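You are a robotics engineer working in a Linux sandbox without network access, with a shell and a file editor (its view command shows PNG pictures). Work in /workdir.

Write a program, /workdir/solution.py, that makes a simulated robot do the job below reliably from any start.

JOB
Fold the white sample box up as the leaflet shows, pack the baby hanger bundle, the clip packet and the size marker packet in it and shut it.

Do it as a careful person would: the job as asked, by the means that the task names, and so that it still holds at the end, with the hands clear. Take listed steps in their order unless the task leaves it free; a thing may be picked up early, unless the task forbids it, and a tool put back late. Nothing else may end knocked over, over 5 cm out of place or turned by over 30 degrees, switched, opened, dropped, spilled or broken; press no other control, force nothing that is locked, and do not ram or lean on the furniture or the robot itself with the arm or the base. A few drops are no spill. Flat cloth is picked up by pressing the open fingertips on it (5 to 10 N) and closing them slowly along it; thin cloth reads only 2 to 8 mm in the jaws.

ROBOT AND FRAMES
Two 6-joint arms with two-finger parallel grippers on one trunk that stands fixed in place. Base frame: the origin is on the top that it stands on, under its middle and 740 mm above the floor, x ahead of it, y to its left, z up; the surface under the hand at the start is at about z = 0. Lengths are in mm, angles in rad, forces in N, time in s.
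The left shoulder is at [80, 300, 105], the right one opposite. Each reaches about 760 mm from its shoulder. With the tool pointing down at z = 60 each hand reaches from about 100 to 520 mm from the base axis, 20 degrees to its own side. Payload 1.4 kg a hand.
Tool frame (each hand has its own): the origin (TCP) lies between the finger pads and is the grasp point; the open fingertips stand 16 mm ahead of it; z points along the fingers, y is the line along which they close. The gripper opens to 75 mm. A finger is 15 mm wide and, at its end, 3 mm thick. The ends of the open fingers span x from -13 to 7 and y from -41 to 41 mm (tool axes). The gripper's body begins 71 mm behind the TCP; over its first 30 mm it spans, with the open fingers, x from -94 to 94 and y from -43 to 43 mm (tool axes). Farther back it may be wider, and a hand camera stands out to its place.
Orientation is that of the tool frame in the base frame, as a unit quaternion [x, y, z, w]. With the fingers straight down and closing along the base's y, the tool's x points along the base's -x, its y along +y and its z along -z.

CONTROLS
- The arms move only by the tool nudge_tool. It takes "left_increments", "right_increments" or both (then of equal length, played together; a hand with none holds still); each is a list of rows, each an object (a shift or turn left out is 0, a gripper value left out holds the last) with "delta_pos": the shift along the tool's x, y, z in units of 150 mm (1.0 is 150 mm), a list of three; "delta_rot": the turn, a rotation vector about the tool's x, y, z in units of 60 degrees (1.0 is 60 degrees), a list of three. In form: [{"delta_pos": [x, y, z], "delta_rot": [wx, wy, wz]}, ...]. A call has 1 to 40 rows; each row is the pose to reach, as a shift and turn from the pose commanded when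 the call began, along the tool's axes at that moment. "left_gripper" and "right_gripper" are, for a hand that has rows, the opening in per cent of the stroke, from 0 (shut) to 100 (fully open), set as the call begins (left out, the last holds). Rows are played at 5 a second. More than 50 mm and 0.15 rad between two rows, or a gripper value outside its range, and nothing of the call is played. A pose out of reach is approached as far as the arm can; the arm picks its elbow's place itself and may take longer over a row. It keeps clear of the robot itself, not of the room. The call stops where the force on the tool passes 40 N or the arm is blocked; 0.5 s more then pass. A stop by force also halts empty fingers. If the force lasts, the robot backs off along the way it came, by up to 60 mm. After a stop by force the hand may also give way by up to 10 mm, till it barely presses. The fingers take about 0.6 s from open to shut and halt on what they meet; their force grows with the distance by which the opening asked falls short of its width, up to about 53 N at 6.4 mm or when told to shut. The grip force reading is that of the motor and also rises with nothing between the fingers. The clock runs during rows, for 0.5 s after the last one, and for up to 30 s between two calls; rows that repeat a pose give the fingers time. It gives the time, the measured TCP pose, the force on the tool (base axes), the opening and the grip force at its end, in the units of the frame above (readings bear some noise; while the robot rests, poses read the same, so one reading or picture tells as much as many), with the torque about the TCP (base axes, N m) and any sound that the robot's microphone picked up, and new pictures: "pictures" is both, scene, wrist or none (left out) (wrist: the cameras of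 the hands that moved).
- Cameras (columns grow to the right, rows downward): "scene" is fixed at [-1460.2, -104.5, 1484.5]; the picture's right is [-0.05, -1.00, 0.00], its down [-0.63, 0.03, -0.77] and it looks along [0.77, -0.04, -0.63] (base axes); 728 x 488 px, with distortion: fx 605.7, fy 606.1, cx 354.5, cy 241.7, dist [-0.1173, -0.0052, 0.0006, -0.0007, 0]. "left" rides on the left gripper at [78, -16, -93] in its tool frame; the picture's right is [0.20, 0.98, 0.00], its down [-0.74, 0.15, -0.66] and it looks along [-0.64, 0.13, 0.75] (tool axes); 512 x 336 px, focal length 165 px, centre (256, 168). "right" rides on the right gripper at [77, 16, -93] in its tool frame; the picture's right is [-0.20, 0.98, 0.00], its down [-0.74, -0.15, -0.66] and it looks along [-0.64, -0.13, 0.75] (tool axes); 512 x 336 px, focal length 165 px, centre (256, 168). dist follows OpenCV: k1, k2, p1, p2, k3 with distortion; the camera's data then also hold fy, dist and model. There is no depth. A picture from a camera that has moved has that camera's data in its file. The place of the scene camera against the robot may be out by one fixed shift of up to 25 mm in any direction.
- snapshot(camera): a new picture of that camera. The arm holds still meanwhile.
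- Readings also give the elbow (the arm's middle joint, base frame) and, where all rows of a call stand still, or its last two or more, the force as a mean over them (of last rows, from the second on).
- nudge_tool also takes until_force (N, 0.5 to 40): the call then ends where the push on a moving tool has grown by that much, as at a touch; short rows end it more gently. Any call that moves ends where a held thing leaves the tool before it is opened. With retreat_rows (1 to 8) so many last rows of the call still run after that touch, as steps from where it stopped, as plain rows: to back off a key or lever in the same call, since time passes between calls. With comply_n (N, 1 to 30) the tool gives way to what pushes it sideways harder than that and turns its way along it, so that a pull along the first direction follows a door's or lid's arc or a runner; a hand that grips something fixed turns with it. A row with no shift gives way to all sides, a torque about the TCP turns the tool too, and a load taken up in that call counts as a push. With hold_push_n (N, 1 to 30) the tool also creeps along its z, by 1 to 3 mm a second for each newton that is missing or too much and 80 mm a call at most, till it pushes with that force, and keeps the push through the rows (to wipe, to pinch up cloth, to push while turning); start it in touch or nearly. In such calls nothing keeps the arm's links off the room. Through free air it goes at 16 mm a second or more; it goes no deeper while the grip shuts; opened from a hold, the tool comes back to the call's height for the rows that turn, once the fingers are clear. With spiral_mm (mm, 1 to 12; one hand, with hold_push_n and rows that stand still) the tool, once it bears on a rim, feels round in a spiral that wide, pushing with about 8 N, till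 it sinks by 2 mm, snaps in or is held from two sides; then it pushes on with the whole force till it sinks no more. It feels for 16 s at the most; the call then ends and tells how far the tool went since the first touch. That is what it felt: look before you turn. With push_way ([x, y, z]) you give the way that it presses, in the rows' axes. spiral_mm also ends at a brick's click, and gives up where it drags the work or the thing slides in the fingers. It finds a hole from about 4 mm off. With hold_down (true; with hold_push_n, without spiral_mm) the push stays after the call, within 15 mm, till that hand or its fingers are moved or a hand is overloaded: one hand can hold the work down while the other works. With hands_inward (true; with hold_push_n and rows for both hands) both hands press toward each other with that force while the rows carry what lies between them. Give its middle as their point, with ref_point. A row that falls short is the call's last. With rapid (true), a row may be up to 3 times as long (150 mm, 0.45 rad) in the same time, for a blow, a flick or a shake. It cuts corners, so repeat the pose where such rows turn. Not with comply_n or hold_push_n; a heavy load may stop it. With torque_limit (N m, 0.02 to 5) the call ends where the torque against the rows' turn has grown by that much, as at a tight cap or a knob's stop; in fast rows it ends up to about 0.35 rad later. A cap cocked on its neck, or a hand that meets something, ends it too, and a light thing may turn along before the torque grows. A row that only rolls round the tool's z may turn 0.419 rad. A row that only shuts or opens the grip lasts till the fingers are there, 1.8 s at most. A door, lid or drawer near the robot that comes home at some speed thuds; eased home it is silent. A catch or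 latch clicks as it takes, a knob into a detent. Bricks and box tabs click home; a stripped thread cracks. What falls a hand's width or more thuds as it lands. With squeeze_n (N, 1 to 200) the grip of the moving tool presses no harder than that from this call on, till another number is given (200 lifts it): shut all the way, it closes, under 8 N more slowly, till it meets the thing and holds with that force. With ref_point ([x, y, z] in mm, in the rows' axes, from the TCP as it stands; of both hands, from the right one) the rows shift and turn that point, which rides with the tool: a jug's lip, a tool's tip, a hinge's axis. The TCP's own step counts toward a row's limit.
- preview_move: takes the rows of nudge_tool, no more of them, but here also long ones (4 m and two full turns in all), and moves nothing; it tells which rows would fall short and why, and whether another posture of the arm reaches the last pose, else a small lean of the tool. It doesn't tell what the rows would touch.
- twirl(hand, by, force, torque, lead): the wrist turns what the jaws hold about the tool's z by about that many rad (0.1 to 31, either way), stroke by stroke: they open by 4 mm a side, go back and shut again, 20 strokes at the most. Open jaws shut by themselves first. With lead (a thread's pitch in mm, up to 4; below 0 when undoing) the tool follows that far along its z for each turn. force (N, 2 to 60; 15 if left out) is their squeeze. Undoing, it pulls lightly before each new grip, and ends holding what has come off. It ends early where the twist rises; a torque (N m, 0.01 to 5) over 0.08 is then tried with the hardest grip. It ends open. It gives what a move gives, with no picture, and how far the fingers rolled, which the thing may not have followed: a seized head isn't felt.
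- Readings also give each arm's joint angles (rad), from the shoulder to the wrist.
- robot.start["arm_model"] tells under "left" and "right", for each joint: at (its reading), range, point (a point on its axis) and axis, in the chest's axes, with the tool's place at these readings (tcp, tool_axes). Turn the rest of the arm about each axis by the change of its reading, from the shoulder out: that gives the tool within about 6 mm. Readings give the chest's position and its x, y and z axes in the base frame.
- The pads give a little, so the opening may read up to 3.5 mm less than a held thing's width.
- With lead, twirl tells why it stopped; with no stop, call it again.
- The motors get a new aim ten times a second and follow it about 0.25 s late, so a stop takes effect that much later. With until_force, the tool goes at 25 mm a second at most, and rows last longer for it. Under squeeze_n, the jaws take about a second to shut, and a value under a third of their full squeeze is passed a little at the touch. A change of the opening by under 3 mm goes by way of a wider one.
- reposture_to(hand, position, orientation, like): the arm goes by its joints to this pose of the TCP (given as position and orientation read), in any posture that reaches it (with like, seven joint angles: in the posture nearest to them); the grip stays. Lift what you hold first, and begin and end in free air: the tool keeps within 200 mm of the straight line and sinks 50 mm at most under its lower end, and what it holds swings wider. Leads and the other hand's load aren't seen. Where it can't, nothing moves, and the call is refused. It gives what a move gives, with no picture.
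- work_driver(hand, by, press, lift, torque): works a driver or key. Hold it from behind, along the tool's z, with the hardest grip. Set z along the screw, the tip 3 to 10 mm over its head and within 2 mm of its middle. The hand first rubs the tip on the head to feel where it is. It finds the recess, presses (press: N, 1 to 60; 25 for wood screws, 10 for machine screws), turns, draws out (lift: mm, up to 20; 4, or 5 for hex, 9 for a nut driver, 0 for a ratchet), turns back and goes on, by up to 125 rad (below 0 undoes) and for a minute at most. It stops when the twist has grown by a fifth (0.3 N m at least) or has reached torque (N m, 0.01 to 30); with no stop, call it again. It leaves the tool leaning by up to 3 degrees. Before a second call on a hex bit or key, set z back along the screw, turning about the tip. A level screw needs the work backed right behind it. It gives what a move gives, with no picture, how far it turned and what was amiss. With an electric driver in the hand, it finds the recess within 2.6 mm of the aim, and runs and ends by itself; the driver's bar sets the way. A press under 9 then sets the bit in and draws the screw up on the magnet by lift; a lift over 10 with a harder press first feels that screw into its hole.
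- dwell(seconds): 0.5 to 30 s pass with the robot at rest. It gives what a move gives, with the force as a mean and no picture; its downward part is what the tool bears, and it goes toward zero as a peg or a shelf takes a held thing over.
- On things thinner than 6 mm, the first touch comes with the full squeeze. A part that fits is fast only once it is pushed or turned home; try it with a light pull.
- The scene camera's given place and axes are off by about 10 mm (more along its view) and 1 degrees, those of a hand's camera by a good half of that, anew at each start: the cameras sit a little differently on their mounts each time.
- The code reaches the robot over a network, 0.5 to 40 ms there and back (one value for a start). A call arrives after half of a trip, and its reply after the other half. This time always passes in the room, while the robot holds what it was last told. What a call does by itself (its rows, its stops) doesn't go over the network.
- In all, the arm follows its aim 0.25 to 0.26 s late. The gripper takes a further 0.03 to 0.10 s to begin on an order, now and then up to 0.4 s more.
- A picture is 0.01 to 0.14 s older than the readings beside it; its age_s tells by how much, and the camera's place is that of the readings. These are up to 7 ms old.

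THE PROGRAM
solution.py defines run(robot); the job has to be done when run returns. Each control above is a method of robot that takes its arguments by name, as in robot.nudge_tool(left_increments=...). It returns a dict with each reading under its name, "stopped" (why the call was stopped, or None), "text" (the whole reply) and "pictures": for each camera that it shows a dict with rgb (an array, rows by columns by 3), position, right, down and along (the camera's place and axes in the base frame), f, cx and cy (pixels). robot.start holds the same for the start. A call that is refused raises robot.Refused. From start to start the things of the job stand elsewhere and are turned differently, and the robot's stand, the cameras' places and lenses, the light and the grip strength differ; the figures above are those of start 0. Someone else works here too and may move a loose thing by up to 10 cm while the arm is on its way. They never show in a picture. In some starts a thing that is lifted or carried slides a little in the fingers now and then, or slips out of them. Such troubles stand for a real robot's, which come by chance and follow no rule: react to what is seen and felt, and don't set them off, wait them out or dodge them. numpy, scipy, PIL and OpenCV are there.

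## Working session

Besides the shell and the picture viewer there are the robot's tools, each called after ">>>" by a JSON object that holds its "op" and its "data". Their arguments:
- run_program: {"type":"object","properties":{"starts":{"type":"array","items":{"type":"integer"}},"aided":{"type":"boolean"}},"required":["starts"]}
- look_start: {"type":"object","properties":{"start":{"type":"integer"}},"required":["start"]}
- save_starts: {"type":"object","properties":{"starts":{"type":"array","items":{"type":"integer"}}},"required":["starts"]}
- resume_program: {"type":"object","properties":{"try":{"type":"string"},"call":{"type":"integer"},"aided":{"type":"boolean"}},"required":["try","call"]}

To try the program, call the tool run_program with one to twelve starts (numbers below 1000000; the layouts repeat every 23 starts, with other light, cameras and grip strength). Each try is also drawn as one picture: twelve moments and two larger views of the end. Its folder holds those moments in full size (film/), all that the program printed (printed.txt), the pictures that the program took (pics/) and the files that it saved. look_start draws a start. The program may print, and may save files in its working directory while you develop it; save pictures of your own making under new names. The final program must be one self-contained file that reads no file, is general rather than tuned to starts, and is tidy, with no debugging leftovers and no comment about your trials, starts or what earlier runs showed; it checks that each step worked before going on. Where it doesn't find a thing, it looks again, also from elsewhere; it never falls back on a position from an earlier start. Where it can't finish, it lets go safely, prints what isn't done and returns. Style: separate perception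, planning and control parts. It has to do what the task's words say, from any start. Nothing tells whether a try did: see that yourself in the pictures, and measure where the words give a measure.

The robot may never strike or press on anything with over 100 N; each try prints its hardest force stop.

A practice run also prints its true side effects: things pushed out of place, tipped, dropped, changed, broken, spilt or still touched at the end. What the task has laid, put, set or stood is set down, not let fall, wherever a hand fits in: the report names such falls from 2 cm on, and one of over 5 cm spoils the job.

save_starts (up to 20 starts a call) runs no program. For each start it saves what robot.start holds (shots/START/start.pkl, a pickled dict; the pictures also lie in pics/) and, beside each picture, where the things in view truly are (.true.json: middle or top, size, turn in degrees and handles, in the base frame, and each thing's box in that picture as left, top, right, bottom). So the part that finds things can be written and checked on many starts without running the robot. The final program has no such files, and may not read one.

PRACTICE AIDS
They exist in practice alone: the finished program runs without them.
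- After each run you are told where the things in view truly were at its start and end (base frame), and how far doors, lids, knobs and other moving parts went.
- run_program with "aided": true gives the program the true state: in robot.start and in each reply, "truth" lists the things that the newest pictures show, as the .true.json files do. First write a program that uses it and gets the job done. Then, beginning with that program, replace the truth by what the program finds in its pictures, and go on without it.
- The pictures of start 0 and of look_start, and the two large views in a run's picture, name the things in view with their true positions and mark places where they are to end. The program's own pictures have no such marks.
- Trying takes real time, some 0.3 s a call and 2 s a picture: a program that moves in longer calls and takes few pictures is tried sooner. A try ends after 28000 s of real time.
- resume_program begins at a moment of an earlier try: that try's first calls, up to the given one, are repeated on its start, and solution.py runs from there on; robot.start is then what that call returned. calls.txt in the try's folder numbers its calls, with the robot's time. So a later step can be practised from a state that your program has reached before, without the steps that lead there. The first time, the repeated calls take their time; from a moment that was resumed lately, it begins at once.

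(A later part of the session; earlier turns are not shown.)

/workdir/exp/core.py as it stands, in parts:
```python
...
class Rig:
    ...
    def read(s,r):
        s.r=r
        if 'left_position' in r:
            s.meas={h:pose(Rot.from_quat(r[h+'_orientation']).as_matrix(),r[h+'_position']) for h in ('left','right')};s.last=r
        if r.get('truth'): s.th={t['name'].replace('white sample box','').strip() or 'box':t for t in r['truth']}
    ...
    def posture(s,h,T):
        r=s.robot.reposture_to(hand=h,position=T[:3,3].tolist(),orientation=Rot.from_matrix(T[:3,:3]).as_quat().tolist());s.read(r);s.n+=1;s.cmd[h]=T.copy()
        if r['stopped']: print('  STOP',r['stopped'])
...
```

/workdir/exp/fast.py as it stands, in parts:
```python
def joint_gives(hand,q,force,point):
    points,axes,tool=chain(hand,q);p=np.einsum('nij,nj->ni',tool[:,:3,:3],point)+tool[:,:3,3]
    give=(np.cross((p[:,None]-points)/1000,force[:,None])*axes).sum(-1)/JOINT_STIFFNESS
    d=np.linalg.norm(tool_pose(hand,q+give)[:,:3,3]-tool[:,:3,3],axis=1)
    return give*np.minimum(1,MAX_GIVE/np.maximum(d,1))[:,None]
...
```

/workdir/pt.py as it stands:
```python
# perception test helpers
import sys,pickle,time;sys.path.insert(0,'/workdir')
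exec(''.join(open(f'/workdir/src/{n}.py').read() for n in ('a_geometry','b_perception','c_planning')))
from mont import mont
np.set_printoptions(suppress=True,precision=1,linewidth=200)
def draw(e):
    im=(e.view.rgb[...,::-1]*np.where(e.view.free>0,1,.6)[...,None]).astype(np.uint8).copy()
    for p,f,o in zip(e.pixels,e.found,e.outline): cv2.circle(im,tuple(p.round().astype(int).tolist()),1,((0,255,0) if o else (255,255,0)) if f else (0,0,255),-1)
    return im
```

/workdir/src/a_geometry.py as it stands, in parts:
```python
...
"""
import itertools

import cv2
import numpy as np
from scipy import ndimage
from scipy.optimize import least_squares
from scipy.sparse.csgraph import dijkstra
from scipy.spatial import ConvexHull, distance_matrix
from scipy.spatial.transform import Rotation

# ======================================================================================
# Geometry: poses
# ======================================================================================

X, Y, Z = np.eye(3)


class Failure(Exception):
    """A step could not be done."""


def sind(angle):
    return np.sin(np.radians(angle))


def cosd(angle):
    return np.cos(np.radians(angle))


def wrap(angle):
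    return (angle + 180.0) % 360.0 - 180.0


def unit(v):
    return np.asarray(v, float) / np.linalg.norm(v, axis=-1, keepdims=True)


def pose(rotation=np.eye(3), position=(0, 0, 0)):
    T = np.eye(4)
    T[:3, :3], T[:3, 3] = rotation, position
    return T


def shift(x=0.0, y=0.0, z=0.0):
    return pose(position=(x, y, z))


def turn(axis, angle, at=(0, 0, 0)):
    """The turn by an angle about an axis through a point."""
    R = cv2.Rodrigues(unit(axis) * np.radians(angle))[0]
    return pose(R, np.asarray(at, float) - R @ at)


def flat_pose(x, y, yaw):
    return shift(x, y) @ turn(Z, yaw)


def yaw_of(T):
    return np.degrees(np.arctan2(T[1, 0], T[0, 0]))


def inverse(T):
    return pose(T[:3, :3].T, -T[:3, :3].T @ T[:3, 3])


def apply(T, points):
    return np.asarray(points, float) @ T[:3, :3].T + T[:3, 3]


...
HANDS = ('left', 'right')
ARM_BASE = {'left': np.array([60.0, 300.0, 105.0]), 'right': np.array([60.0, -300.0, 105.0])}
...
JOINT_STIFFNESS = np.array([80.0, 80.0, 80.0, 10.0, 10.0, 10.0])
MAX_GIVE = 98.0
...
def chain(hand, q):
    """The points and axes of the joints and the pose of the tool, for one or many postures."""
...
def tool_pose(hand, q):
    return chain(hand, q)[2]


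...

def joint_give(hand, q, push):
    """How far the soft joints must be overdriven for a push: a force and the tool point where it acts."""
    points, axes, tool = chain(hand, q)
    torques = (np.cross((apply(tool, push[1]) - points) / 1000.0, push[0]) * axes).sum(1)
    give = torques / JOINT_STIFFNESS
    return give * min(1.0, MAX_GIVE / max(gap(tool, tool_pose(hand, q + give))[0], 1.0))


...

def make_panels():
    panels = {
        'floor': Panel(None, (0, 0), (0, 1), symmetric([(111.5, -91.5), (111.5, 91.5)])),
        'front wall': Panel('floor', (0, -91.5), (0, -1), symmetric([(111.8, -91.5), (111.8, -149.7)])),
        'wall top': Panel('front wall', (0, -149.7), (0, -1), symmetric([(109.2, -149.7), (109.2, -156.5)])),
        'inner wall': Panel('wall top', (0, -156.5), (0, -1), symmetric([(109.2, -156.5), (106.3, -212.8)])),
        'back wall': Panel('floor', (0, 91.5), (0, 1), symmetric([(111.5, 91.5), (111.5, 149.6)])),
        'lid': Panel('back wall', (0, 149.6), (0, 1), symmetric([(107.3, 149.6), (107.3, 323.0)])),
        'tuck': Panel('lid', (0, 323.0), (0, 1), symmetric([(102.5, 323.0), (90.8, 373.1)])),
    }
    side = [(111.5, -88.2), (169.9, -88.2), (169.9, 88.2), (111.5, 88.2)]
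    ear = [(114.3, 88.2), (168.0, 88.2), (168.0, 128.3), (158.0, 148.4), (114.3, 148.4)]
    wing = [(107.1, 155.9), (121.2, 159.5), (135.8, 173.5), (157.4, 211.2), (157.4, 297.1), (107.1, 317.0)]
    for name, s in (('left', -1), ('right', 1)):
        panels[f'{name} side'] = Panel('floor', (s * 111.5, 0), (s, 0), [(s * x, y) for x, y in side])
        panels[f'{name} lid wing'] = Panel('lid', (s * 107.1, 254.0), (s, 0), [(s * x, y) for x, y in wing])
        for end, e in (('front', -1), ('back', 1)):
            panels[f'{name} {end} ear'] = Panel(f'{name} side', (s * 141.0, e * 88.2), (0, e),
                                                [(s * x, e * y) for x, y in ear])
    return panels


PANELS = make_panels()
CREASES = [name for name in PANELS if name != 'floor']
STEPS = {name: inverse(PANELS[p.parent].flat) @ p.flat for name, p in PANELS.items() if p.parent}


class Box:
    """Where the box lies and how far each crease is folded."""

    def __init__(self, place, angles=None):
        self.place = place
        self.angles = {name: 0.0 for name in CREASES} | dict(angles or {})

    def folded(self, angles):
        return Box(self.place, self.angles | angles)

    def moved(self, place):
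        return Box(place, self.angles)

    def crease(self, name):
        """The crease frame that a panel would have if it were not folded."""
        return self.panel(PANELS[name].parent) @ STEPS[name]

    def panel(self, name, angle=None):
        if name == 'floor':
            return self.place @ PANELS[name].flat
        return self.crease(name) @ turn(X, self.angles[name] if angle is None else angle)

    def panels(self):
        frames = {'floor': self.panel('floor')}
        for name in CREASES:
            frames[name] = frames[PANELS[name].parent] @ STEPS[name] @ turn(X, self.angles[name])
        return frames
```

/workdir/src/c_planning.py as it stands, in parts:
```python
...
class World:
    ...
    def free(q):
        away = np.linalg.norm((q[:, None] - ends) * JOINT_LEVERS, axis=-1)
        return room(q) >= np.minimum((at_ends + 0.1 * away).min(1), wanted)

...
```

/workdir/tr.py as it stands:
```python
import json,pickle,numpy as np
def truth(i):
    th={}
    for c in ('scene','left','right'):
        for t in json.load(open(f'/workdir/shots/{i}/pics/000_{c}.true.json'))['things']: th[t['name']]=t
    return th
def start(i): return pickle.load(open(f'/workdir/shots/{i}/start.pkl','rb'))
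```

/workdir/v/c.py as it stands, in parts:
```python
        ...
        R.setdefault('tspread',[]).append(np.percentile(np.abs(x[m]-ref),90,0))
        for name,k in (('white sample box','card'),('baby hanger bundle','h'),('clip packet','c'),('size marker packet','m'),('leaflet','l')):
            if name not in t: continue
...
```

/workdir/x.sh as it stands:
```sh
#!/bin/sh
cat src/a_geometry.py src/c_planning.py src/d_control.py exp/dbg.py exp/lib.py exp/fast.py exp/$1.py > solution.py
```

View /workdir/v/m.png

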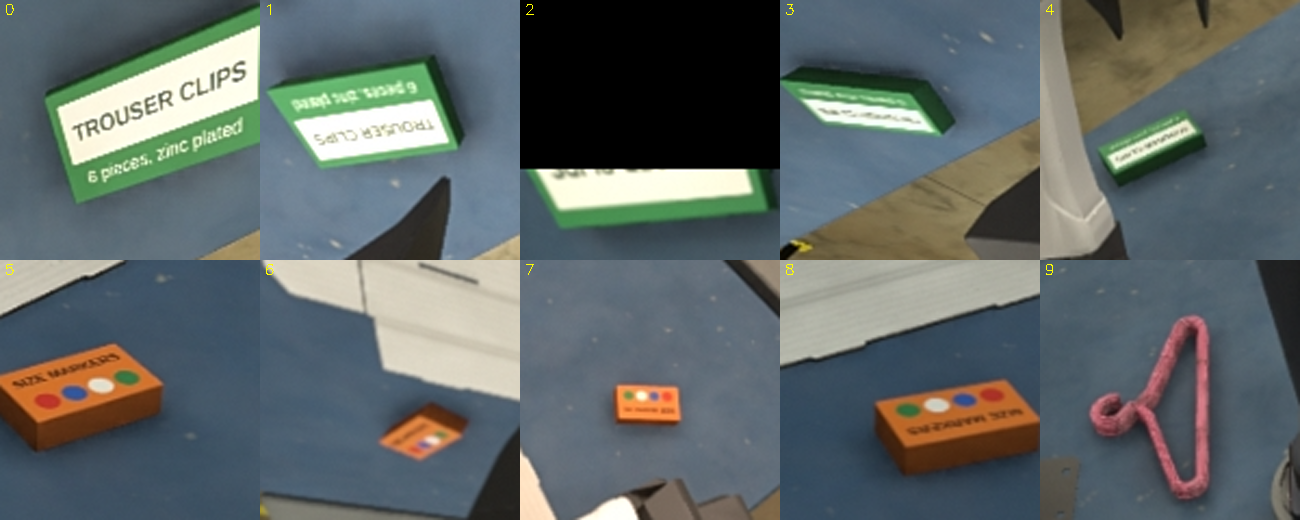

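```bash
cd /workdir; mkdir -p old; cp -r src old/src7; python3 - <<'E'
s=open('src/a_geometry.py').read()
head=s[:s.index('# ======================================================================================\n# Geometry: the box')]
head=head.replace('''import itertools

import cv2''','''import copy
import itertools
from typing import NamedTuple

import cv2''').replace('from scipy import ndimage\nfrom scipy.optimize import least_squares\n','').replace('from scipy.spatial import ConvexHull, distance_matrix','from scipy.spatial import distance_matrix')
i=head.index('def joint_give')
head=head[:i]+'''def joint_give(hand, q, force, point):
    """How far the soft joints must be overdriven for a force at a point of the tool; for one or many postures."""
    points, axes, tool = chain(hand, q)
    where = (tool[..., :3, :3] @ np.asarray(point)[..., None])[..., 0] + tool[..., :3, 3]
    moments = np.cross((where[..., None, :] - points) / 1000.0, np.asarray(force)[..., None, :])
    give = (moments * axes).sum(-1) / JOINT_STIFFNESS
    lead = np.linalg.norm(tool_pose(hand, q + give)[..., :3, 3] - tool[..., :3, 3], axis=-1, keepdims=True)
    return give * np.minimum(1.0, MAX_GIVE / np.maximum(lead, 1.0))


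def other_hand(hand):
    return HANDS[hand == 'left']


'''
tail='''# ======================================================================================
# Geometry: the box
# ======================================================================================
# Box frame: origin under the middle of the floor, x to its right, y toward the lid.
# Crease frame of a panel: x along its crease, y into the panel, z out of its inner face.

CARD = 3.0


class Slab:
    """A convex plate: an outline in the x-y plane and a thickness about that plane."""

    def __init__(self, outline, thickness):
        self.outline = np.c_[np.array(outline, float)[:, :2], np.zeros(len(outline))]
        self.sides = np.roll(self.outline, -1, 0) - self.outline
        outward = unit(np.cross(self.sides, Z))
        self.outward = outward * np.sign(((self.outline - self.outline.mean(0)) * outward).sum(1))[:, None]
        self.normals = np.vstack([self.outward, Z, -Z])
        self.limits = np.r_[(self.outline * self.outward).sum(1), thickness / 2, thickness / 2]
        self.low, self.high = self.outline.min(0) - Z * thickness / 2, self.outline.max(0) + Z * thickness / 2

    def holds(self, frame, points):
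        return (apply(inverse(frame), points) @ self.normals.T <= self.limits).all(-1)

    def distance(self, frame, points):
        """The distance of points from the slab's bounding block."""
        local = (points - frame[:3, 3]) @ frame[:3, :3]
        return beyond(np.maximum(self.low - local, local - self.high))

    def depth(self, frame, eye, rays):
        """How far each ray goes till it meets the slab."""
        normals = self.normals @ frame[:3, :3].T
        slopes = rays @ normals.T
        reach = (self.limits - normals @ (eye - frame[:3, 3])) / np.where(slopes == 0, 1e-9, slopes)
        enter = np.where(slopes < 0, reach, 0).max(1)
        return np.where(enter < np.where(slopes >= 0, reach, np.inf).min(1), enter, np.inf)


def beyond(outside):
    """Signed distance from a block, given how far outside a point is along each of its axes."""
    return np.linalg.norm(np.maximum(outside, 0), axis=-1) + np.minimum(outside.max(-1), 0)


class Panel(Slab):
    """A panel of the blank, given by its crease and its outline as the blank lies flat."""

    def __init__(self, parent, crease, outward, outline):
        outward = np.array([*outward, 0.0])
        self.parent = parent
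        self.flat = pose(np.stack([np.cross(outward, Z), outward, Z], 1), (*crease, CARD / 2))
        super().__init__(apply(inverse(self.flat), np.c_[outline, np.zeros(len(outline))]), CARD)
        self.length = self.high[1]


def symmetric(right_half):
    return right_half + [(-x, y) for x, y in reversed(right_half)]


'''
j=s.index('def make_panels')
tail+=s[j:s.index('class Box:')]
tail+='''SIDES = ('left side', 'right side')
FRONT_EARS = ('left front ear', 'right front ear')
BACK_EARS = ('left back ear', 'right back ear')
WINGS = ('left lid wing', 'right lid wing')
FRONT = ('front wall', 'wall top', 'inner wall')


class Box:
    """Where the box lies and how far each crease is folded."""

    def __init__(self, place, angles=None):
        self.place = place
        self.angles = {name: 0.0 for name in CREASES} | dict(angles or {})

    def folded(self, angles):
        return Box(self.place, self.angles | angles)

    def moved(self, place):
        return Box(place, self.angles)

    def tipped(self, angle):
        """The box tipped up about the back wall, which stays flat on the table."""
        return Box(self.place @ turn(X, -angle, PANELS['back wall'].flat[:3, 3]), self.angles | {'back wall': angle})

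    def closed_by(self, angle):
        """The box with its lid swung over by an angle; the back wall takes the first quarter turn."""
        return self.folded({'back wall': min(angle, 90.0), 'lid': max(angle - 90.0, 0.0)})

    def crease(self, name):
        """The crease frame that a panel would have if it were not folded."""
        return self.panel(PANELS[name].parent) @ STEPS[name]

    def panel(self, name):
        if name == 'floor':
            return self.place @ PANELS[name].flat
        return self.crease(name) @ turn(X, self.angles[name])

    def frames(self):
        """The frames of all panels, in the order of PANELS."""
        frames = {'floor': self.panel('floor')}
        for name in CREASES:
            frames[name] = frames[PANELS[name].parent] @ STEPS[name] @ turn(X, self.angles[name])
        return np.array([frames[name] for name in PANELS])

    def shape(self):
        return list(zip(self.moved(np.eye(4)).frames(), PANELS.values()))


# ======================================================================================
# Geometry: the leaflet and the things to pack
# ======================================================================================
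# A shape is a list of slabs, each with its frame.

LEAFLET_WIDTH, LEAFLET_DEPTH, LEAFLET_HEIGHT, LEAFLET_LEAN = 420.0, 193.0, 265.0, 21.0
ITEM_HEIGHT = 17.0


def block(length, width, height, frame=np.eye(4)):
    return frame @ shift(z=height / 2), Slab(symmetric([(length / 2, -width / 2), (length / 2, width / 2)]), height)


def wire(points, width):
    """The shape of a bent wire that lies on the table."""
    points = np.array(points, float)
    return [block(np.linalg.norm(b - a) + width / 2, width, ITEM_HEIGHT,
                  flat_pose(*(a + b) / 2, np.degrees(np.arctan2(*(b - a)[::-1]))))
            for a, b in zip(points, points[1:])]


def outline_points(shape, spacing=12.0):
    """Points all along the edges of a shape."""
    return np.vstack([apply(frame, np.linspace(start, start + side, int(np.linalg.norm(side) / spacing) + 2))
                      for frame, slab in shape for start, side in zip(slab.outline, slab.sides)])


def make_leaflet():
    slope = LEAFLET_HEIGHT / cosd(LEAFLET_LEAN)
    face = shift(y=-LEAFLET_DEPTH / 2) @ turn(X, 90 - LEAFLET_LEAN) @ shift(y=slope / 2)
    return [block(LEAFLET_WIDTH, slope, 1.0, face), block(LEAFLET_WIDTH, LEAFLET_DEPTH, 1.0)]


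class Item(NamedTuple):
    """A thing to pack. The jaws close along its y, on a part of the given width whose middle is at grip_y."""
    shape: list
    width: float
    grip_y: float
    solid: bool


LEAFLET = make_leaflet()
HANGER_FRAME = [(0, -5), (80, 23), (87, 32), (82, 41.5), (-82, 41.5), (-87, 32), (-80, 23), (0, -5)]
HANGER_HOOK = [(0, -5), (2, -16), (12, -23), (12, -35), (2, -42), (-9, -38), (-13, -29)]
ITEMS = {
    'baby hanger bundle': Item(wire(HANGER_FRAME, 6.0) + wire(HANGER_HOOK, 6.0), 6.0, 41.5, False),
    'clip packet': Item([block(85.0, 45.0, ITEM_HEIGHT)], 45.0, 0.0, True),
    'size marker packet': Item([block(70.0, 40.0, ITEM_HEIGHT)], 40.0, 0.0, True),
}
'''
tail=tail.replace("for name, p in PANELS.items() if p.parent}\n\n\nSIDES","for name, p in PANELS.items() if p.parent}\nSIDES")
open('src/a_geometry.py','w').write(head+tail)
E
cat > src/b_perception.py <<'E'


# ======================================================================================
# Perception: pictures
# ======================================================================================

FINGER_CORNERS = np.array([(x, y, z) for x, z, thick in ((-7, 16, 3), (7, 8, 3), (7, -55, 24), (-90, -67, 24))
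                           for y in (0, thick)], float)
# Colours as (log of red over blue, log of green over both), reckoned from that of the table.
COLOURS = {'card': (0.49, 0.0), 'baby hanger bundle': (0.74, -0.34), 'clip packet': (0.23, 0.47),
           'size marker packet': (1.58, 0.03)}
USUAL_TABLE = np.array([-0.36, 0.04, 4.47])


def small_motion(values):
    return pose(cv2.Rodrigues(np.radians(values[:3]))[0], values[3:6])


def sample(image, pixels):
    flat = pixels.reshape(len(pixels), -1, 2).astype(np.float32)
    return cv2.remap(image, flat, None, cv2.INTER_LINEAR).reshape(pixels.shape[:-1])


class View:
    """A picture with its camera; for a hand's camera also the joint angles that were read."""

    def __init__(self, picture, screens, hand=None, joints=None, opening=0.0):
        self.rgb, self.screens, self.hand, self.joints = picture['rgb'], screens, hand, joints
        self.size = np.array(self.rgb.shape[1::-1])
        self.focal = np.array([picture['f'], picture.get('fy', picture['f'])])
        self.centre = np.array([picture['cx'], picture['cy']]) - 0.5
        self.radial = np.array(picture.get('dist', np.zeros(2)))[:2]
        axes = np.stack([picture['right'], picture['down'], picture['along']], 1)
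        self.given = pose(Rotation.from_matrix(axes).as_matrix(), picture['position'])
        self.free = np.ones(self.rgb.shape[:2], np.uint8)
        if hand:
            self.mount = inverse(tool_pose(hand, joints)) @ self.given
            self.hide_gripper(opening)
        self.blue = self.rgb[..., 2].astype(np.float32)
        self.off_table = self.rgb[..., 0] - 0.45 * self.blue

    def hide_gripper(self, opening):
        self.free = np.ones_like(self.free)
        for side in (1, -1):
            pixels = self.project(self.mount, (FINGER_CORNERS + (0, opening / 2, 0)) * (1, side, 1))[0]
            cv2.fillConvexPoly(self.free, cv2.convexHull(pixels.astype(np.int32)), 0)
        cv2.rectangle(self.free, (110, 262), (402, 336), 0, -1)
        self.free = cv2.erode(self.free, cv2.getStructuringElement(cv2.MORPH_ELLIPSE, (27, 27)))

    def imagined(self, joints, screens):
        """The same camera at another posture."""
        other = copy.copy(self)
        other.joints, other.screens = joints, screens
        return other

    def camera(self, errors):
        """The true pose of the camera, given each hand's errors: six joint offsets and six of the camera's mount."""
        if not self.hand:
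            return self.given
        error = errors[self.hand]
        return tool_pose(self.hand, self.joints + np.radians(error[:6])) @ self.mount @ small_motion(error[6:])

    def project(self, camera, points):
        local = (points - camera[:3, 3]) @ camera[:3, :3]
        flat = local[..., :2] / np.maximum(local[..., 2:], 1.0)
        if self.radial.any():
            squared = np.minimum((flat ** 2).sum(-1, keepdims=True), 1.0)
            flat = flat * (1 + self.radial[0] * squared + self.radial[1] * squared ** 2)
        return flat * self.focal + self.centre, local[..., 2]

    def rays(self, camera, pixels):
        flat = seen = (np.asarray(pixels, float) - self.centre) / self.focal
        for _ in range(5 if self.radial.any() else 0):
            squared = (flat ** 2).sum(-1, keepdims=True)
            flat = seen / (1 + self.radial[0] * squared + self.radial[1] * squared ** 2)
        return unit(np.concatenate([flat, np.ones_like(flat[..., :1])], -1)) @ camera[:3, :3].T

    def usable(self, pixels, depth, border=6):
        inside = (depth > 15) & (pixels > border).all(-1) & (pixels < self.size - 1 - border).all(-1)
        index = np.where(inside[..., None], pixels, 0).astype(int)
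        return inside & (self.free[index[..., 1], index[..., 0]] > 0)

    def screened(self, camera, rays):
        """Which rays meet a part of the robot."""
        offsets = self.screens[:, :3] - camera[:3, 3]
        along = rays @ offsets.T
        return ((along > 0) & ((offsets ** 2).sum(1) - along ** 2 < self.screens[:, 3] ** 2)).any(-1)

    def open_mask(self, camera, hidden_by=(), step=4):
        """The pixels that neither the robot nor the given slabs (with their frames) cover."""
        grid = np.stack(np.meshgrid(*[np.arange(step / 2, size, step) for size in self.size]), -1)
        rays = self.rays(camera, grid.reshape(-1, 2))
        covered = self.screened(camera, rays)
        for frame, slab in hidden_by:
            covered |= np.isfinite(slab.depth(frame, camera[:3, 3], rays))
        mask = (~covered).reshape(grid.shape[:2]).astype(np.uint8)
        return cv2.resize(mask, tuple(self.size), interpolation=cv2.INTER_NEAREST) * self.free

    def tints(self):
        """Colour and brightness of each pixel, reckoned from those of the table."""
        logs = np.log(cv2.GaussianBlur(self.rgb.astype(np.float32), (0, 0), 0.6) + 3)
        red, green, blue = np.moveaxis(logs, -1, 0)
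        tints = np.stack([red - blue, green - (red + blue) / 2, logs.mean(-1)], -1)
        plain = tints[::4, ::4][(np.abs(tints[::4, ::4, 1]) < 0.2) & (tints[::4, ::4, 2] > 3.5)]
        bluest = np.percentile(plain[:, 0], 3) if len(plain) else 0.0
        table = np.median(plain[plain[:, 0] < bluest + 0.22], 0) if bluest < -0.12 else USUAL_TABLE
        return tints - table.astype(np.float32)


def card_evidence(view):
    """For each pixel: 1 where it looks like card, -1 where like the table, 0 where like neither."""
    tints = view.tints()
    share = tints[..., 0] / COLOURS['card'][0]
    plausible = np.clip(2 - np.abs(tints[..., 1]) / 0.1, 0, 1) * np.clip((1.5 - share) / 0.2, 0, 1)
    evidence = np.clip(2.6 * (share - 0.5), -1, 1) * plausible
    return np.where(evidence > 0, evidence * np.clip(tints[..., 2] / 0.4, 0, 1), evidence)


def item_mask(view, name):
    """The pixels that have a thing's colour; for a packet also what is printed on it."""
    tints, colour = view.tints(), np.array(COLOURS[name], np.float32)
    distance = np.linalg.norm((tints[..., :2] - colour) * (0.5, 1), axis=-1)
    others = np.min([np.linalg.norm((tints[..., :2] - other) * (0.5, 1), axis=-1)
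                     for other in ((0, 0), COLOURS['card'], (0.85, 0.05))], 0)
    mask = ((distance < others) & (distance < 0.3) & (tints[..., 2] > -1.7)).astype(np.uint8)
    if ITEMS[name].solid:
        joined = cv2.morphologyEx(mask, cv2.MORPH_CLOSE, np.ones((5, 5), np.uint8))
        for contour in cv2.findContours(joined, cv2.RETR_EXTERNAL, cv2.CHAIN_APPROX_SIMPLE)[0]:
            cv2.fillConvexPoly(mask, cv2.convexHull(contour), 1)
    return mask


# ======================================================================================
# Perception: where a shape lies
# ======================================================================================

class Sight(NamedTuple):
    """A view, its camera's pose, and for each pixel the evidence for or against a thing."""
    view: View
    camera: np.ndarray
    evidence: np.ndarray

    def at(self, points):
        pixels, depth = self.view.project(self.camera.astype(np.float32), points.astype(np.float32))
        return sample(self.evidence, np.clip(pixels, -9, 9999)) * (depth > 15)


def card_sight(view, errors, hidden_by=()):
    camera = view.camera(errors)
    return Sight(view, camera, (card_evidence(view) * view.open_mask(camera, hidden_by)).astype(np.float32))


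def item_sight(view, errors, name, hidden_by=()):
    camera = view.camera(errors)
    mask = item_mask(view, name)
    evidence = (2.0 * mask - 1) * np.maximum(view.open_mask(camera, hidden_by), mask * view.free)
    return Sight(view, camera, evidence.astype(np.float32))


def rim_points(shape, margin, count):
    """Random points near the edges of a shape's slabs."""
    random = np.random.default_rng(0)
    lengths = [np.linalg.norm(slab.sides, axis=1) for _, slab in shape]
    total, points = sum(each.sum() for each in lengths), []
    for (frame, slab), each in zip(shape, lengths):
        side = random.choice(len(each), int(count * each.sum() / total) + 1, p=each / each.sum())
        along, out, up = random.uniform((0, -margin, slab.low[2]), (1, margin, slab.high[2]), (len(side), 3)).T
        points.append(apply(frame, slab.outline[side] + along[:, None] * slab.sides[side]
                            + out[:, None] * slab.outward[side] + up[:, None] * Z))
    points = np.vstack(points)
    return points[points[:, 2] > -1]


def silhouette_weights(shape, points, eye):
    """Positive for the points that the shape covers as seen from an eye, negative for the others."""
    rays = unit(points - eye)
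    covered = np.any([np.isfinite(slab.depth(frame, eye, rays)) for frame, slab in shape], 0)
    return np.where(covered, 0.5 / max(covered.sum(), 1), -0.5 / max((~covered).sum(), 1))


def search_place(sights, shape, guess, reach, yaw_reach, step, finest, count=260):
    """The place near a guess where a shape fits the evidence best, and how well (1 for each perfect view)."""
    radius = np.linalg.norm(outline_points(shape)[:, :2], axis=1).max()
    centre, middle_yaw = guess[:3, 3], yaw_of(guess)
    while True:
        points, yaw_step = rim_points(shape, max(2.5 * step, 5.0), count), np.degrees(1.3 * step / radius)
        offsets = step * np.arange(-np.ceil(reach / step), np.ceil(reach / step) + 1)
        grid = centre + np.array([(x, y, 0) for x in offsets for y in offsets if np.hypot(x, y) <= reach + step])
        best = (-np.inf,)
        for yaw in middle_yaw + np.linspace(-yaw_reach, yaw_reach, 2 * int(np.ceil(yaw_reach / yaw_step)) + 1):
            place = flat_pose(*centre[:2], yaw)
            spread = (grid - centre)[:, None] + apply(place, points)
            scores = sum(sight.at(spread) @ silhouette_weights(shape, points, apply(inverse(place), sight.camera[:3, 3]))
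                         for sight in sights)
            best = max(best, (scores.max(), yaw, *grid[scores.argmax()]))
        score, middle_yaw, centre = best[0], best[1], np.array(best[2:])
        if step <= finest:
            return flat_pose(*centre[:2], middle_yaw), score
        reach, yaw_reach, step, count = 1.6 * step, 1.6 * yaw_step, max(step / 2.5, finest), max(count, 700)


def item_spots(sight, name):
    """Where a view shows patches of a thing's colour and about its size: (pixel count, place) of each."""
    mask = cv2.morphologyEx((sight.evidence > 0).astype(np.uint8), cv2.MORPH_CLOSE, np.ones((3, 3), np.uint8))
    count, labels = cv2.connectedComponents(mask)
    size = np.ptp(outline_points(ITEMS[name].shape)[:, 0])
    table = np.abs(sight.view.tints()[..., :2]).max(-1) < 0.2
    eye, spots = sight.camera[:3, 3], []
    for label in np.flatnonzero(np.bincount(labels.ravel(), minlength=count)[1:] >= 12) + 1:
        patch = (labels == label).astype(np.uint8)
        rays = sight.view.rays(sight.camera, np.argwhere(patch)[:, ::-1])
        if rays[:, 2].max() > -0.12:
            continue
        points = eye + rays * ((ITEM_HEIGHT / 2 - eye[2]) / rays[:, 2:])
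        middle, extent = cv2.minAreaRect(points[:, :2].astype(np.float32))[:2]
        ring = cv2.dilate(patch, np.ones((11, 11), np.uint8)) > cv2.dilate(patch, np.ones((3, 3), np.uint8))
        near = min(np.linalg.norm(ARM_BASE[hand][:2] - middle) for hand in HANDS) < 850
        if near and 0.35 * size < max(extent) < 1.5 * size + 45 and table[ring].mean() > 0.25:
            spots.append((len(points), flat_pose(*middle, 0.0)))
    return spots


def find_item(sight, name, guess, reach):
    """The place of a thing in one view, or None."""
    place, score = search_place([sight], ITEMS[name].shape, guess, reach, 90 if ITEMS[name].solid else 180,
                                7.0, 1.0, count=160)
    return place if score > 0.4 else None


def table_share(sights, points):
    """For rows of points: the share of each row that some view shows as bare table."""
    return (np.min([sight.at(points) for sight in sights], 0) < -0.5).mean(-1)


# ======================================================================================
# Perception: the edges of the box
# ======================================================================================

# Expected size of a hand's errors: joint offsets (degrees), then the camera mount's turn (degrees) and shift.
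ERROR_SPREAD = np.array([1.5] * 3 + [2.0] * 3 + [0.6] * 3 + [3.0] * 3)


def make_edge_marks(spacing=5.0):
    """Points along the panels' edges: panel, point, outward normal, and whether the card is cut there."""
    marks, flat = [], Box(np.eye(4)).shape()
    for index, (name, panel) in enumerate(PANELS.items()):
        for start, side, normal in zip(panel.outline, panel.sides, panel.outward):
            count = int(np.linalg.norm(side) / spacing)
            points = start + np.arange(1, count)[:, None] / max(count, 1) * side
            creased = np.any([slab.holds(frame, apply(flat[index][0], points + 0.6 * normal)) for frame, slab in flat], 0)
            tabs = (name == 'inner wall') & (np.abs(np.abs(points[:, 0]) - 62.5) < 22) & (normal[1] > 0.9)
            marks += [(index, *point, *normal, not crease) for point, crease in zip(points[~tabs], creased[~tabs])]
    marks = np.array(marks)
    return marks[:, 0].astype(int), marks[:, 1:4], marks[:, 4:7], marks[:, 7] > 0


MARK_PANEL, MARK_POINT, MARK_NORMAL, MARK_CUT = make_edge_marks()


def panel_depths(frames, eye, rays):
    return np.stack([panel.depth(frame, eye, rays) for frame, panel in zip(frames, PANELS.values())], 1)


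def placed(frames, panels, points):
    return np.einsum('nij,nj->ni', frames[panels, :3, :3], points) + frames[panels, :3, 3]


class Edges:
    """The edges of the box that a view should show: outlines against the table, and dark cut rims on card."""

    def __init__(self, view, camera, frames, leaflet):
        middles = placed(frames, MARK_PANEL, MARK_POINT)
        pixels, depth = view.project(camera, middles)
        marks = np.flatnonzero(view.usable(pixels, depth))
        middles, pixels, depth = middles[marks], pixels[marks], depth[marks]
        panel, axes, eye = MARK_PANEL[marks], frames[MARK_PANEL[marks], :3, :3], camera[:3, 3]
        outward, face = np.einsum('nij,nj->ni', axes, MARK_NORMAL[marks]), axes[:, :, 2]
        tangent = view.project(camera, middles + np.cross(outward, face))[0] - pixels
        normal = unit(tangent[:, ::-1] * (1, -1) + 1e-9)

        def across(step):
            return ((view.project(camera, middles + step)[0] - pixels) * normal).sum(1)

        normal *= np.where(across(outward) < 0, -1, 1)[:, None]
        half = across(face * CARD / 2)
        rim = np.abs(half)[:, None]
        rays = view.rays(camera, pixels)
        distance = np.linalg.norm(middles - eye, axis=1)
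        front = panel_depths(frames, eye, rays)
        front[np.arange(len(marks)), panel] = np.inf
        behind = panel_depths(frames, eye, view.rays(camera, pixels + (rim + 3) * normal)).min(1)
        clear = (front.min(1) > distance - 4) & ~view.screened(camera, rays)
        outline = np.isinf(behind) & (across(20 * outward) + 2 * rim[:, 0] > 3)
        if leaflet is not None:
            outline &= np.all([np.isinf(slab.depth(leaflet @ frame, eye, rays)) for frame, slab in LEAFLET], 0)
        cut = (np.isfinite(behind) & (behind > distance + 4) & MARK_CUT[marks] & (rim[:, 0] > 0.5)
               & ((outward * rays).sum(1) < -0.3))
        keep = clear & (outline | cut)
        shifts = np.where(outline, np.sign(half) * CARD / 2, 0)
        self.view, self.panel, self.outline = view, panel[keep], outline[keep]
        self.points = (MARK_POINT[marks] + shifts[:, None] * Z)[keep]
        self.pixels = (pixels + (rim * normal) * outline[:, None])[keep]
        self.normals, self.rim = normal[keep], rim[keep]
        # Points that crowd together in the picture tell no more than one.
        self.weights = np.minimum(np.linalg.norm(tangent, axis=1) * 2, 1)[keep] * np.where(self.outline, 1.0, 0.6)

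    def profiles(self, reach):
        """Steps across each edge, how much the picture looks like the edge there, and where it is sharpest."""
        steps = np.arange(-reach, reach + 0.01, 0.25)

        def along(image, offset):
            return sample(image, self.pixels[:, None] + (steps + offset)[..., None] * self.normals[:, None])

        card, blue = self.view.off_table, self.view.blue
        inner, outer = along(card, -1.5), along(card, 1.5)
        contrast = (inner - outer) / (np.abs(inner) + np.abs(outer) + 14)
        slope = along(card, -0.75) - along(card, 0.75)
        dark = along(blue, -self.rim / 2) + along(blue, self.rim / 2)
        flank = 2 * np.minimum(along(blue, -self.rim - 2), along(blue, self.rim + 2))
        ridge = 2.5 * (flank - dark) / (flank + 20)
        outline = self.outline[:, None]
        return steps, np.where(outline, contrast, ridge), np.where(outline, slope, ridge)

    def match(self, reach):
        """Find each edge within a reach (pixels) of where it should be."""
        self.likeness, self.misses = np.zeros((2, len(self.panel)))
        if len(self.panel):
            steps, likeness, sharpness = self.profiles(reach + 1)
            best = (likeness * (1 - 0.3 * (steps / (reach + 1)) ** 2)).argmax(1)
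            weights = np.where(np.abs(steps - steps[best][:, None]) <= 1.5, np.maximum(sharpness, 0), 0)
            weights = np.maximum(weights - 0.6 * weights.max(1, keepdims=True), 0) + 1e-9
            self.misses, self.likeness = weights @ steps / weights.sum(1), likeness.max(1)
        self.found = (self.likeness > 0.27) & (np.abs(self.misses) < reach + 0.5)
        return self

    def moved(self, camera, frames):
        """How far each edge lies across its first place, for another camera or other panel frames."""
        pixels = self.view.project(camera, placed(frames, self.panel, self.points))[0]
        return ((pixels - self.pixels) * self.normals).sum(1)


class Unknowns:
    """What a fit may change: the box's place, some creases and the errors of some hands."""

    def __init__(self, box, errors, creases=(), hands=(), place_spread=30.0):
        self.box, self.errors, self.creases, self.hands = box, errors, list(creases), hands
        self.names = ['x', 'y', 'yaw'] + self.creases
        self.start = np.concatenate([np.zeros(3), [box.angles[name] for name in creases]]
                                    + [errors[hand] for hand in hands])
        self.centre = np.r_[self.start[:len(self.names)], np.zeros(12 * len(hands))]
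        self.spread = np.concatenate([place_spread * np.array([1, 1, 0.35]), [12.0] * len(creases)]
                                     + [ERROR_SPREAD for _ in hands])

    def state(self, x):
        first = len(self.names)
        return (Box(self.box.place @ flat_pose(*x[:3]), self.box.angles | dict(zip(self.creases, x[3:first]))),
                self.errors | dict(zip(self.hands, x[first:].reshape(-1, 12))))

    def linearise(self, x, views, leaflet, step=0.02):
        """For each view: its edges, and how each moves across the picture with each unknown."""
        box, errors = self.state(x)
        frames, first = box.frames(), len(self.names)
        trials = [self.state(x + change) for change in step * np.eye(len(x))]
        other_frames = [trial.frames() for trial, _ in trials[:first]]
        for view in views:
            camera = view.camera(errors)
            edges = Edges(view, camera, frames, leaflet)
            columns = [edges.moved(camera, each) for each in other_frames]
            columns += [edges.moved(view.camera(each), frames) for _, each in trials[first:]]
            yield edges, (np.array(columns) - edges.moved(camera, frames)).T / step


class Fit:
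    """The unknowns fitted to the edges in some views, with the doubt in each and how well the pictures agree."""

    def __init__(self, unknowns, views, leaflet, reaches):
        x, prior = unknowns.start, unknowns.spread ** -2.0
        for reach in reaches:
            self.seen, slopes = zip(*unknowns.linearise(x, views, leaflet))
            misses = np.concatenate([edges.match(reach).misses for edges in self.seen])
            counted = np.concatenate([edges.found * edges.weights for edges in self.seen])
            slopes, step = np.vstack(slopes), np.zeros(len(x))
            for width in np.geomspace(reach / 1.5, max(reach / 5, 0.6), 6):
                weights = 0.25 * counted / (1 + ((slopes @ step - misses) / width) ** 2) ** 2
                self.information = slopes.T @ (slopes * weights[:, None]) + np.diag(prior)
                step = np.linalg.solve(self.information, slopes.T @ (misses * weights) - (x - unknowns.centre) * prior)
            x = x + step
        self.box, self.errors = unknowns.state(x)
        self.doubt = dict(zip(unknowns.names, np.sqrt(np.diag(np.linalg.inv(self.information)))))
        self.panel = np.concatenate([edges.panel for edges in self.seen])
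        self.weights = np.concatenate([edges.weights for edges in self.seen])
        self.agrees = (counted > 0) & (np.abs(slopes @ step - misses) < 1.6)

    def agreement(self, names=PANELS):
        """The share of the expected edge points of these panels that the pictures show."""
        weights = self.weights * np.isin(self.panel, [list(PANELS).index(name) for name in names])
        return weights @ self.agrees / (weights.sum() + 3)


def scan_crease(views, errors, box, leaflet, name, span):
    """The angle, within a span of the expected one, at which a crease fits the pictures best."""
    changes = np.arange(-span, span + 0.1, 3.0)
    cameras, scores = [view.camera(errors) for view in views], []
    for change in changes:
        frames = box.folded({name: box.angles[name] + change}).frames()
        seen = [Edges(view, camera, frames, leaflet).match(2) for view, camera in zip(views, cameras)]
        scores.append(sum(edges.weights @ (edges.found * (1 - (edges.misses / 4) ** 2) - 0.3) for edges in seen))
    return box.angles[name] + changes[np.argmax(scores - 1.5 * (changes / span) ** 2)]


def read_box(views, errors, box, leaflet, spans):
    """Fit the box's place and the creases in spans, which tells for each how far off it may be."""
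    box = Fit(Unknowns(box, errors), views, leaflet, (12, 7, 4)).box
    for name in CREASES:
        if spans.get(name, 0) > 6:
            box = box.folded({name: scan_crease(views, errors, box, leaflet, name, spans[name])})
    return Fit(Unknowns(box, errors, spans), views, leaflet, (5, 3, 2))
E
```

```text
(no output)
```

```bash
cd /workdir; head -52 runs/052_start12/printed.txt | cut -c1-150; echo; sed -n 1,45p runs/051_start12/printed.txt | cut -c1-150; cat p9.py | head -20; grep -n "out of reach" -r runs/031_start12/*.txt | head -3 | cut -c1-400
```

```text
434 s tip[-112 -33 79] e[2 -7 -3]2d F[0 0 -3] M[-7 3 -6] g24.2/0 [411 -446 2]30 ls=89 lfe=90 lbe=85 wt=88 iw=92 fw=90 rs=90 rbe=81 llw=95 rlw=90 rfe=9
  choose right (s-30 l0 f0) cost 0.3 margin 17 clear 9 own 37
   t0 -2.7 cop 0.92 Fz 24
   t0 -2.0 cop -0.25 Fz 23
439 pinch tip[-31 342 -3] e[-1 -3 -5]1d F[3 1 22] M[-54 1 5] g49.4/14 [410 -445 2]30 
440 lift tip[-32 341 6] e[-2 -2 -6]1d F[-2 2 23] M[-67 -30 0] g47.4/14  t=23
441 roll tip[-31 338 14] e[-1 -2 -4]2d F[-2 4 21] M[-50 -15 16] g46.4/14  t=42
442 roll tip[-32 332 21] e[-2 -1 -2]1d F[-2 4 21] M[-21 -19 11] g45.9/14  t=63
445 out tip[-29 353 60] e[1 1 -3]2d F[-4 -2 -3] M[2 -5 5] g69.8/0 [412 -447 2]30 t=32
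   t0 0.0 cop -0.94 Fz 22
449 pinch tip[-29 339 -2] e[1 2 -5]0d F[1 1 19] M[-43 -17 5] g41.5/11  t=34
450 roll tip[-29 332 2] e[1 -10 -8]3d F[-1 -1 22] M[-45 -24 -6] g25.7/5  t=75
451 roll tip[-29 324 3] e[1 -8 -9]3d F[-2 4 20] M[-95 -41 -12] g12.0/14  t=112
452 back tip[-29 318 0] e[1 0 -2]1d F[-3 -1 7] M[2 -4 16] g2.6/17 [414 -441 2]31 t=78
454 out tip[-26 328 60] e[3 -3 -4]2d F[0 1 -2] M[-2 -6 -9] g26.7/0 [418 -446 2]31 t=58
  choose right ('front wall', (s-25 l15 f1)) cost 0.8 margin 5 clear 14 own 21
457 grip tip[23 -91 28] e[-1 -2 -7]0d F[5 -8 2] M[3 21 0] g8.8/50 [418 -445 2]31 iw=93
458 carried tip[24 -89 27] e[1 -3 -8]1d F[3 -7 1] M[0 -1 9] g8.8/50 [392 -419 2]30 
459 tilt15 tip[24 -84 59] e[-4 14 -21]5d F[3 -4 3] M[24 -9 8] g8.8/50 [374 -398 21]30 t9 bw=6 l=4
460 tilt30 tip[22 -74 97] e[-2 17 -23]6d F[3 -3 3] M[57 -16 13] g8.8/50 [366 -381 43]31 t22 bw=15 l=7
461 tilt45 tip[22 -58 131] e[-2 13 -19]5d F[1 -3 4] M[60 -22 16] g8.8/50 [359 -369 62]32 t37 rs=89 rbe=84 bw=31 l=6
462 tilt60 tip[21 -36 156] e[4 7 -16]5d F[2 0 6] M[88 -12 37] g8.7/50 [358 -353 75]34 t53 rbe=87 bw=53 lbe=87 l=0
463 tilt75 tip[19 -10 174] e[5 2 -8]3d F[0 2 6] M[65 10 -3] g8.8/50 [354 -337 88]34 t70 bw=70 rbe=88 lbe=88
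464 tilt88 tip[18 13 178] e[2 1 -3]1d F[1 3 8] M[44 2 4] g8.9/50 [345 -323 93]32 t86 bw=86 rbe=89 lbe=89
465 held tip[17 14 178] e[2 2 -3]1d F[0 2 7] M[38 2 -4] g8.9/50 [346 -323 93]32 t86 
467 down tip[21 -90 33] e[2 -5 -3]2d F[-4 5 -3] M[-17 3 -8] g8.8/50 [396 -419 5]30 t1 iw=95 wt=86 bw=32
468 carried tip[23 -88 28] e[0 -3 -7]1d F[3 -6 0] M[-6 1 4] g8.8/50 [339 -369 4]30 
469 end tip[23 -88 28] e[0 -3 -7]1d F[3 -6 0] M[-6 1 4] g8.8/50  rbe=85 lbe=86

360 s tip[-110 -32 81] e[2 -7 0]2d F[0 7 -3] M[-5 8 -1] g24.2/0 [453 -535 2]50 ls=90 lbe=85 wt=88 iw=91 fw=90 rfe=90 rs=90 rbe=81 lfe=90
  choose right (s0 l0 f0) cost 0.4 margin 11 clear 9 own 36
   t0 -3.7 cop 0.80 Fz 18
364 pinch tip[129 254 -2] e[2 -2 -4]1d F[3 -1 15] M[-5 29 -5] g46.8/9 [453 -534 2]49 
365 lift tip[126 256 6] e[1 1 -6]1d F[5 -2 20] M[-3 65 -2] g46.7/8  rlw=24
366 roll tip[122 258 12] e[2 2 -6]1d F[6 -1 19] M[-2 41 -5] g46.7/18  rlw=43
367 roll tip[117 260 18] e[3 4 -6]1d F[5 0 24] M[-11 21 -5] g45.3/17  rlw=64
370 out tip[139 251 61] e[4 -3 -3]2d F[-3 2 -2] M[0 -4 7] g69.2/0 [453 -535 2]50 rlw=33
   t0 0.0 cop -0.75 Fz 17
374 pinch tip[121 252 -2] e[-3 -2 -5]1d F[1 -1 22] M[-6 40 0] g38.6/6  rlw=44
375 roll tip[110 253 0] e[-15 0 -10]5d F[0 -1 22] M[-13 34 -1] g15.4/1  rlw=90
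376 roll tip[104 258 -4] e[-8 4 -12]4d F[1 0 24] M[-8 82 1] g2.6/23  rlw=124
377 back tip[107 253 2] e[3 -2 -1]1d F[-3 2 7] M[14 -6 9] g2.6/21 [457 -532 2]50 rlw=79
379 out tip[113 250 62] e[0 -3 -2]1d F[0 0 -2] M[-8 -1 -9] g26.7/0 [456 -533 2]51 rlw=65
381 up tip[117 254 33] e[0 0 -1]0d F[0 0 2] M[1 5 -4] g44.4/0  
382 regrip tip[115 252 33] e[-2 -1 -1]0d F[1 -1 6] M[-15 1 -12] g1.9/50 [455 -533 2]51 rlw=73
383 over tip[82 256 22] e[-1 -2 -3]1d F[0 1 8] M[-2 9 -8] g1.9/50 [459 -536 2]51 rlw=136
384 plant tip[75 258 4] e[3 0 -5]0d F[2 -1 10] M[5 0 -6] g11.1/0  rlw=160
385 held tip[75 258 4] e[3 0 -5]1d F[3 0 10] M[7 1 -7] g11.1/1  
386 rest tip[109 256 32] e[5 -2 -3]2d F[-2 3 -1] M[-3 -6 4] g11.0/0 [460 -536 2]51 rlw=90
388 out tip[106 253 71] e[2 -6 -6]1d F[-1 0 -2] M[-4 -7 6] g23.9/0  
  choose right (s0 l0 f1) cost 0.3 margin 17 clear 9 own 38
   t0 -3.7 cop 0.78 Fz 19
392 pinch tip[-129 258 -3] e[-2 2 -4]1d F[-2 -2 16] M[-3 -24 1] g46.7/4 [459 -536 2]52 
393 lift tip[-126 257 6] e[0 2 -6]1d F[-2 0 22] M[-12 -42 4] g44.5/0  
394 roll tip[-111 257 3] e[7 1 -14]3d F[-2 3 18] M[-8 1 10] g10.2/0 [459 -537 2]52 
395 back tip[-106 255 -1] e[-4 0 -3]2d F[1 3 6] M[-7 12 -9] g0.0/32 [458 -537 2]52 
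397 out tip[-97 251 61] e[1 -4 -3]2d F[-1 0 -2] M[-4 -4 6] g23.9/0 [456 -538 2]53 
   t0 -3.7 cop -0.90 Fz 17
   t0 -4.6 cop -0.84 Fz 17
   t0 -5.5 cop -0.80 Fz 15
   t0 -6.4 cop -0.76 Fz 12
404 pinch tip[-129 253 -5] e[1 0 -5]1d F[1 2 12] M[1 -46 -10] g50.4/17 [454 -539 2]53 
405 lift tip[-127 252 6] e[2 -1 -5]2d F[-2 -2 21] M[9 -65 3] g47.9/10  llw=28
406 roll tip[-124 252 14] e[0 -1 -5]1d F[-3 1 23] M[-16 -53 -13] g46.1/17  llw=49
407 roll tip[-118 253 21] e[-1 0 -3]1d F[-4 2 23] M[-20 -24 -9] g45.1/18  llw=69
410 out tip[-134 254 59] e[-1 0 -4]1d F[3 4 -2] M[-4 5 -2] g69.2/0 [455 -539 2]53 llw=37
   t0 0.0 cop -0.82 Fz 17
414 pinch tip[-117 252 -2] e[5 -2 -5]2d F[-1 -1 23] M[-5 -46 5] g30.9/4 [455 -540 2]53 llw=50
415 roll tip[-107 252 0] e[14 -2 -9]5d F[0 -1 23] M[-5 -65 11] g9.7/11  llw=93
416 back tip[-102 252 -1] e[0 -3 -3]1d F[2 2 5] M[4 -6 -5] g2.4/20 [453 -545 2]53 llw=77
418 out tip[-120 249 61] e[1 -4 -3]2d F[-1 1 -2] M[-10 -7 7] g26.4/0 [458 -541 2]51 llw=49
420 up tip[-120 255 31] e[-1 1 -3]0d F[-1 0 3] M[7 1 5] g43.6/0  
421 regrip tip[-122 251 36] e[6 -2 2]2d F[-3 -2 10] M[-6 -17 13] g2.2/50 [462 -537 2]50 llw=63
422 over tip[-75 252 29] e[0 -4 4]2d F[-1 3 7] M[-4 1 9] g1.8/50 [458 -540 2]53 llw=137
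exec(open('/workdir/pt.py').read())
from tr import *
U=turn(Z,43)
for i in range(23):
    t=truth(i);s=start(i);v=View(s['pictures']['scene'])
    g=np.stack(np.meshgrid(np.arange(300,900,50),np.arange(-450,-100,3),[0],indexing='ij'),-1)[:,:,0];p,d=v.project(v.given,apply(inverse(U),g));c=sample(v.rgb,p);blue=(c[...,2]>1.35*c[...,0]+3)&v.usable(p,d)
    e=[g[k,np.argmax(blue[k]&np.roll(blue[k],-3)),1] for k in range(len(g)) if blue[k].any()]
    o=f'{i:2d} cam{tuple(int(x) for x in apply(U,v.given[:3,3]))} edge{int(np.median(e)) if e else 0}'
    for n,h in (('white sample box','right'),('size marker packet','right'),('baby hanger bundle','left'),('clip packet','left'),('leaflet','right')):
        if n not in t: o+=' -';continue
        c=np.array(t[n]['centre']);r=c[:2]-ARM_BASE[h][:2];uvp=apply(U,c)
        o+=f" | {uvp[0]:.0f},{uvp[1]:.0f},{t[n]['yaw']:.0f}"+(f" d{np.hypot(*r):.0f} a{(t[n]['yaw']-np.degrees(np.arctan2(r[1],r[0]))+90)%180-90:.0f}" if 'packet' in n or 'hanger' in n else '')
    print(o)
```

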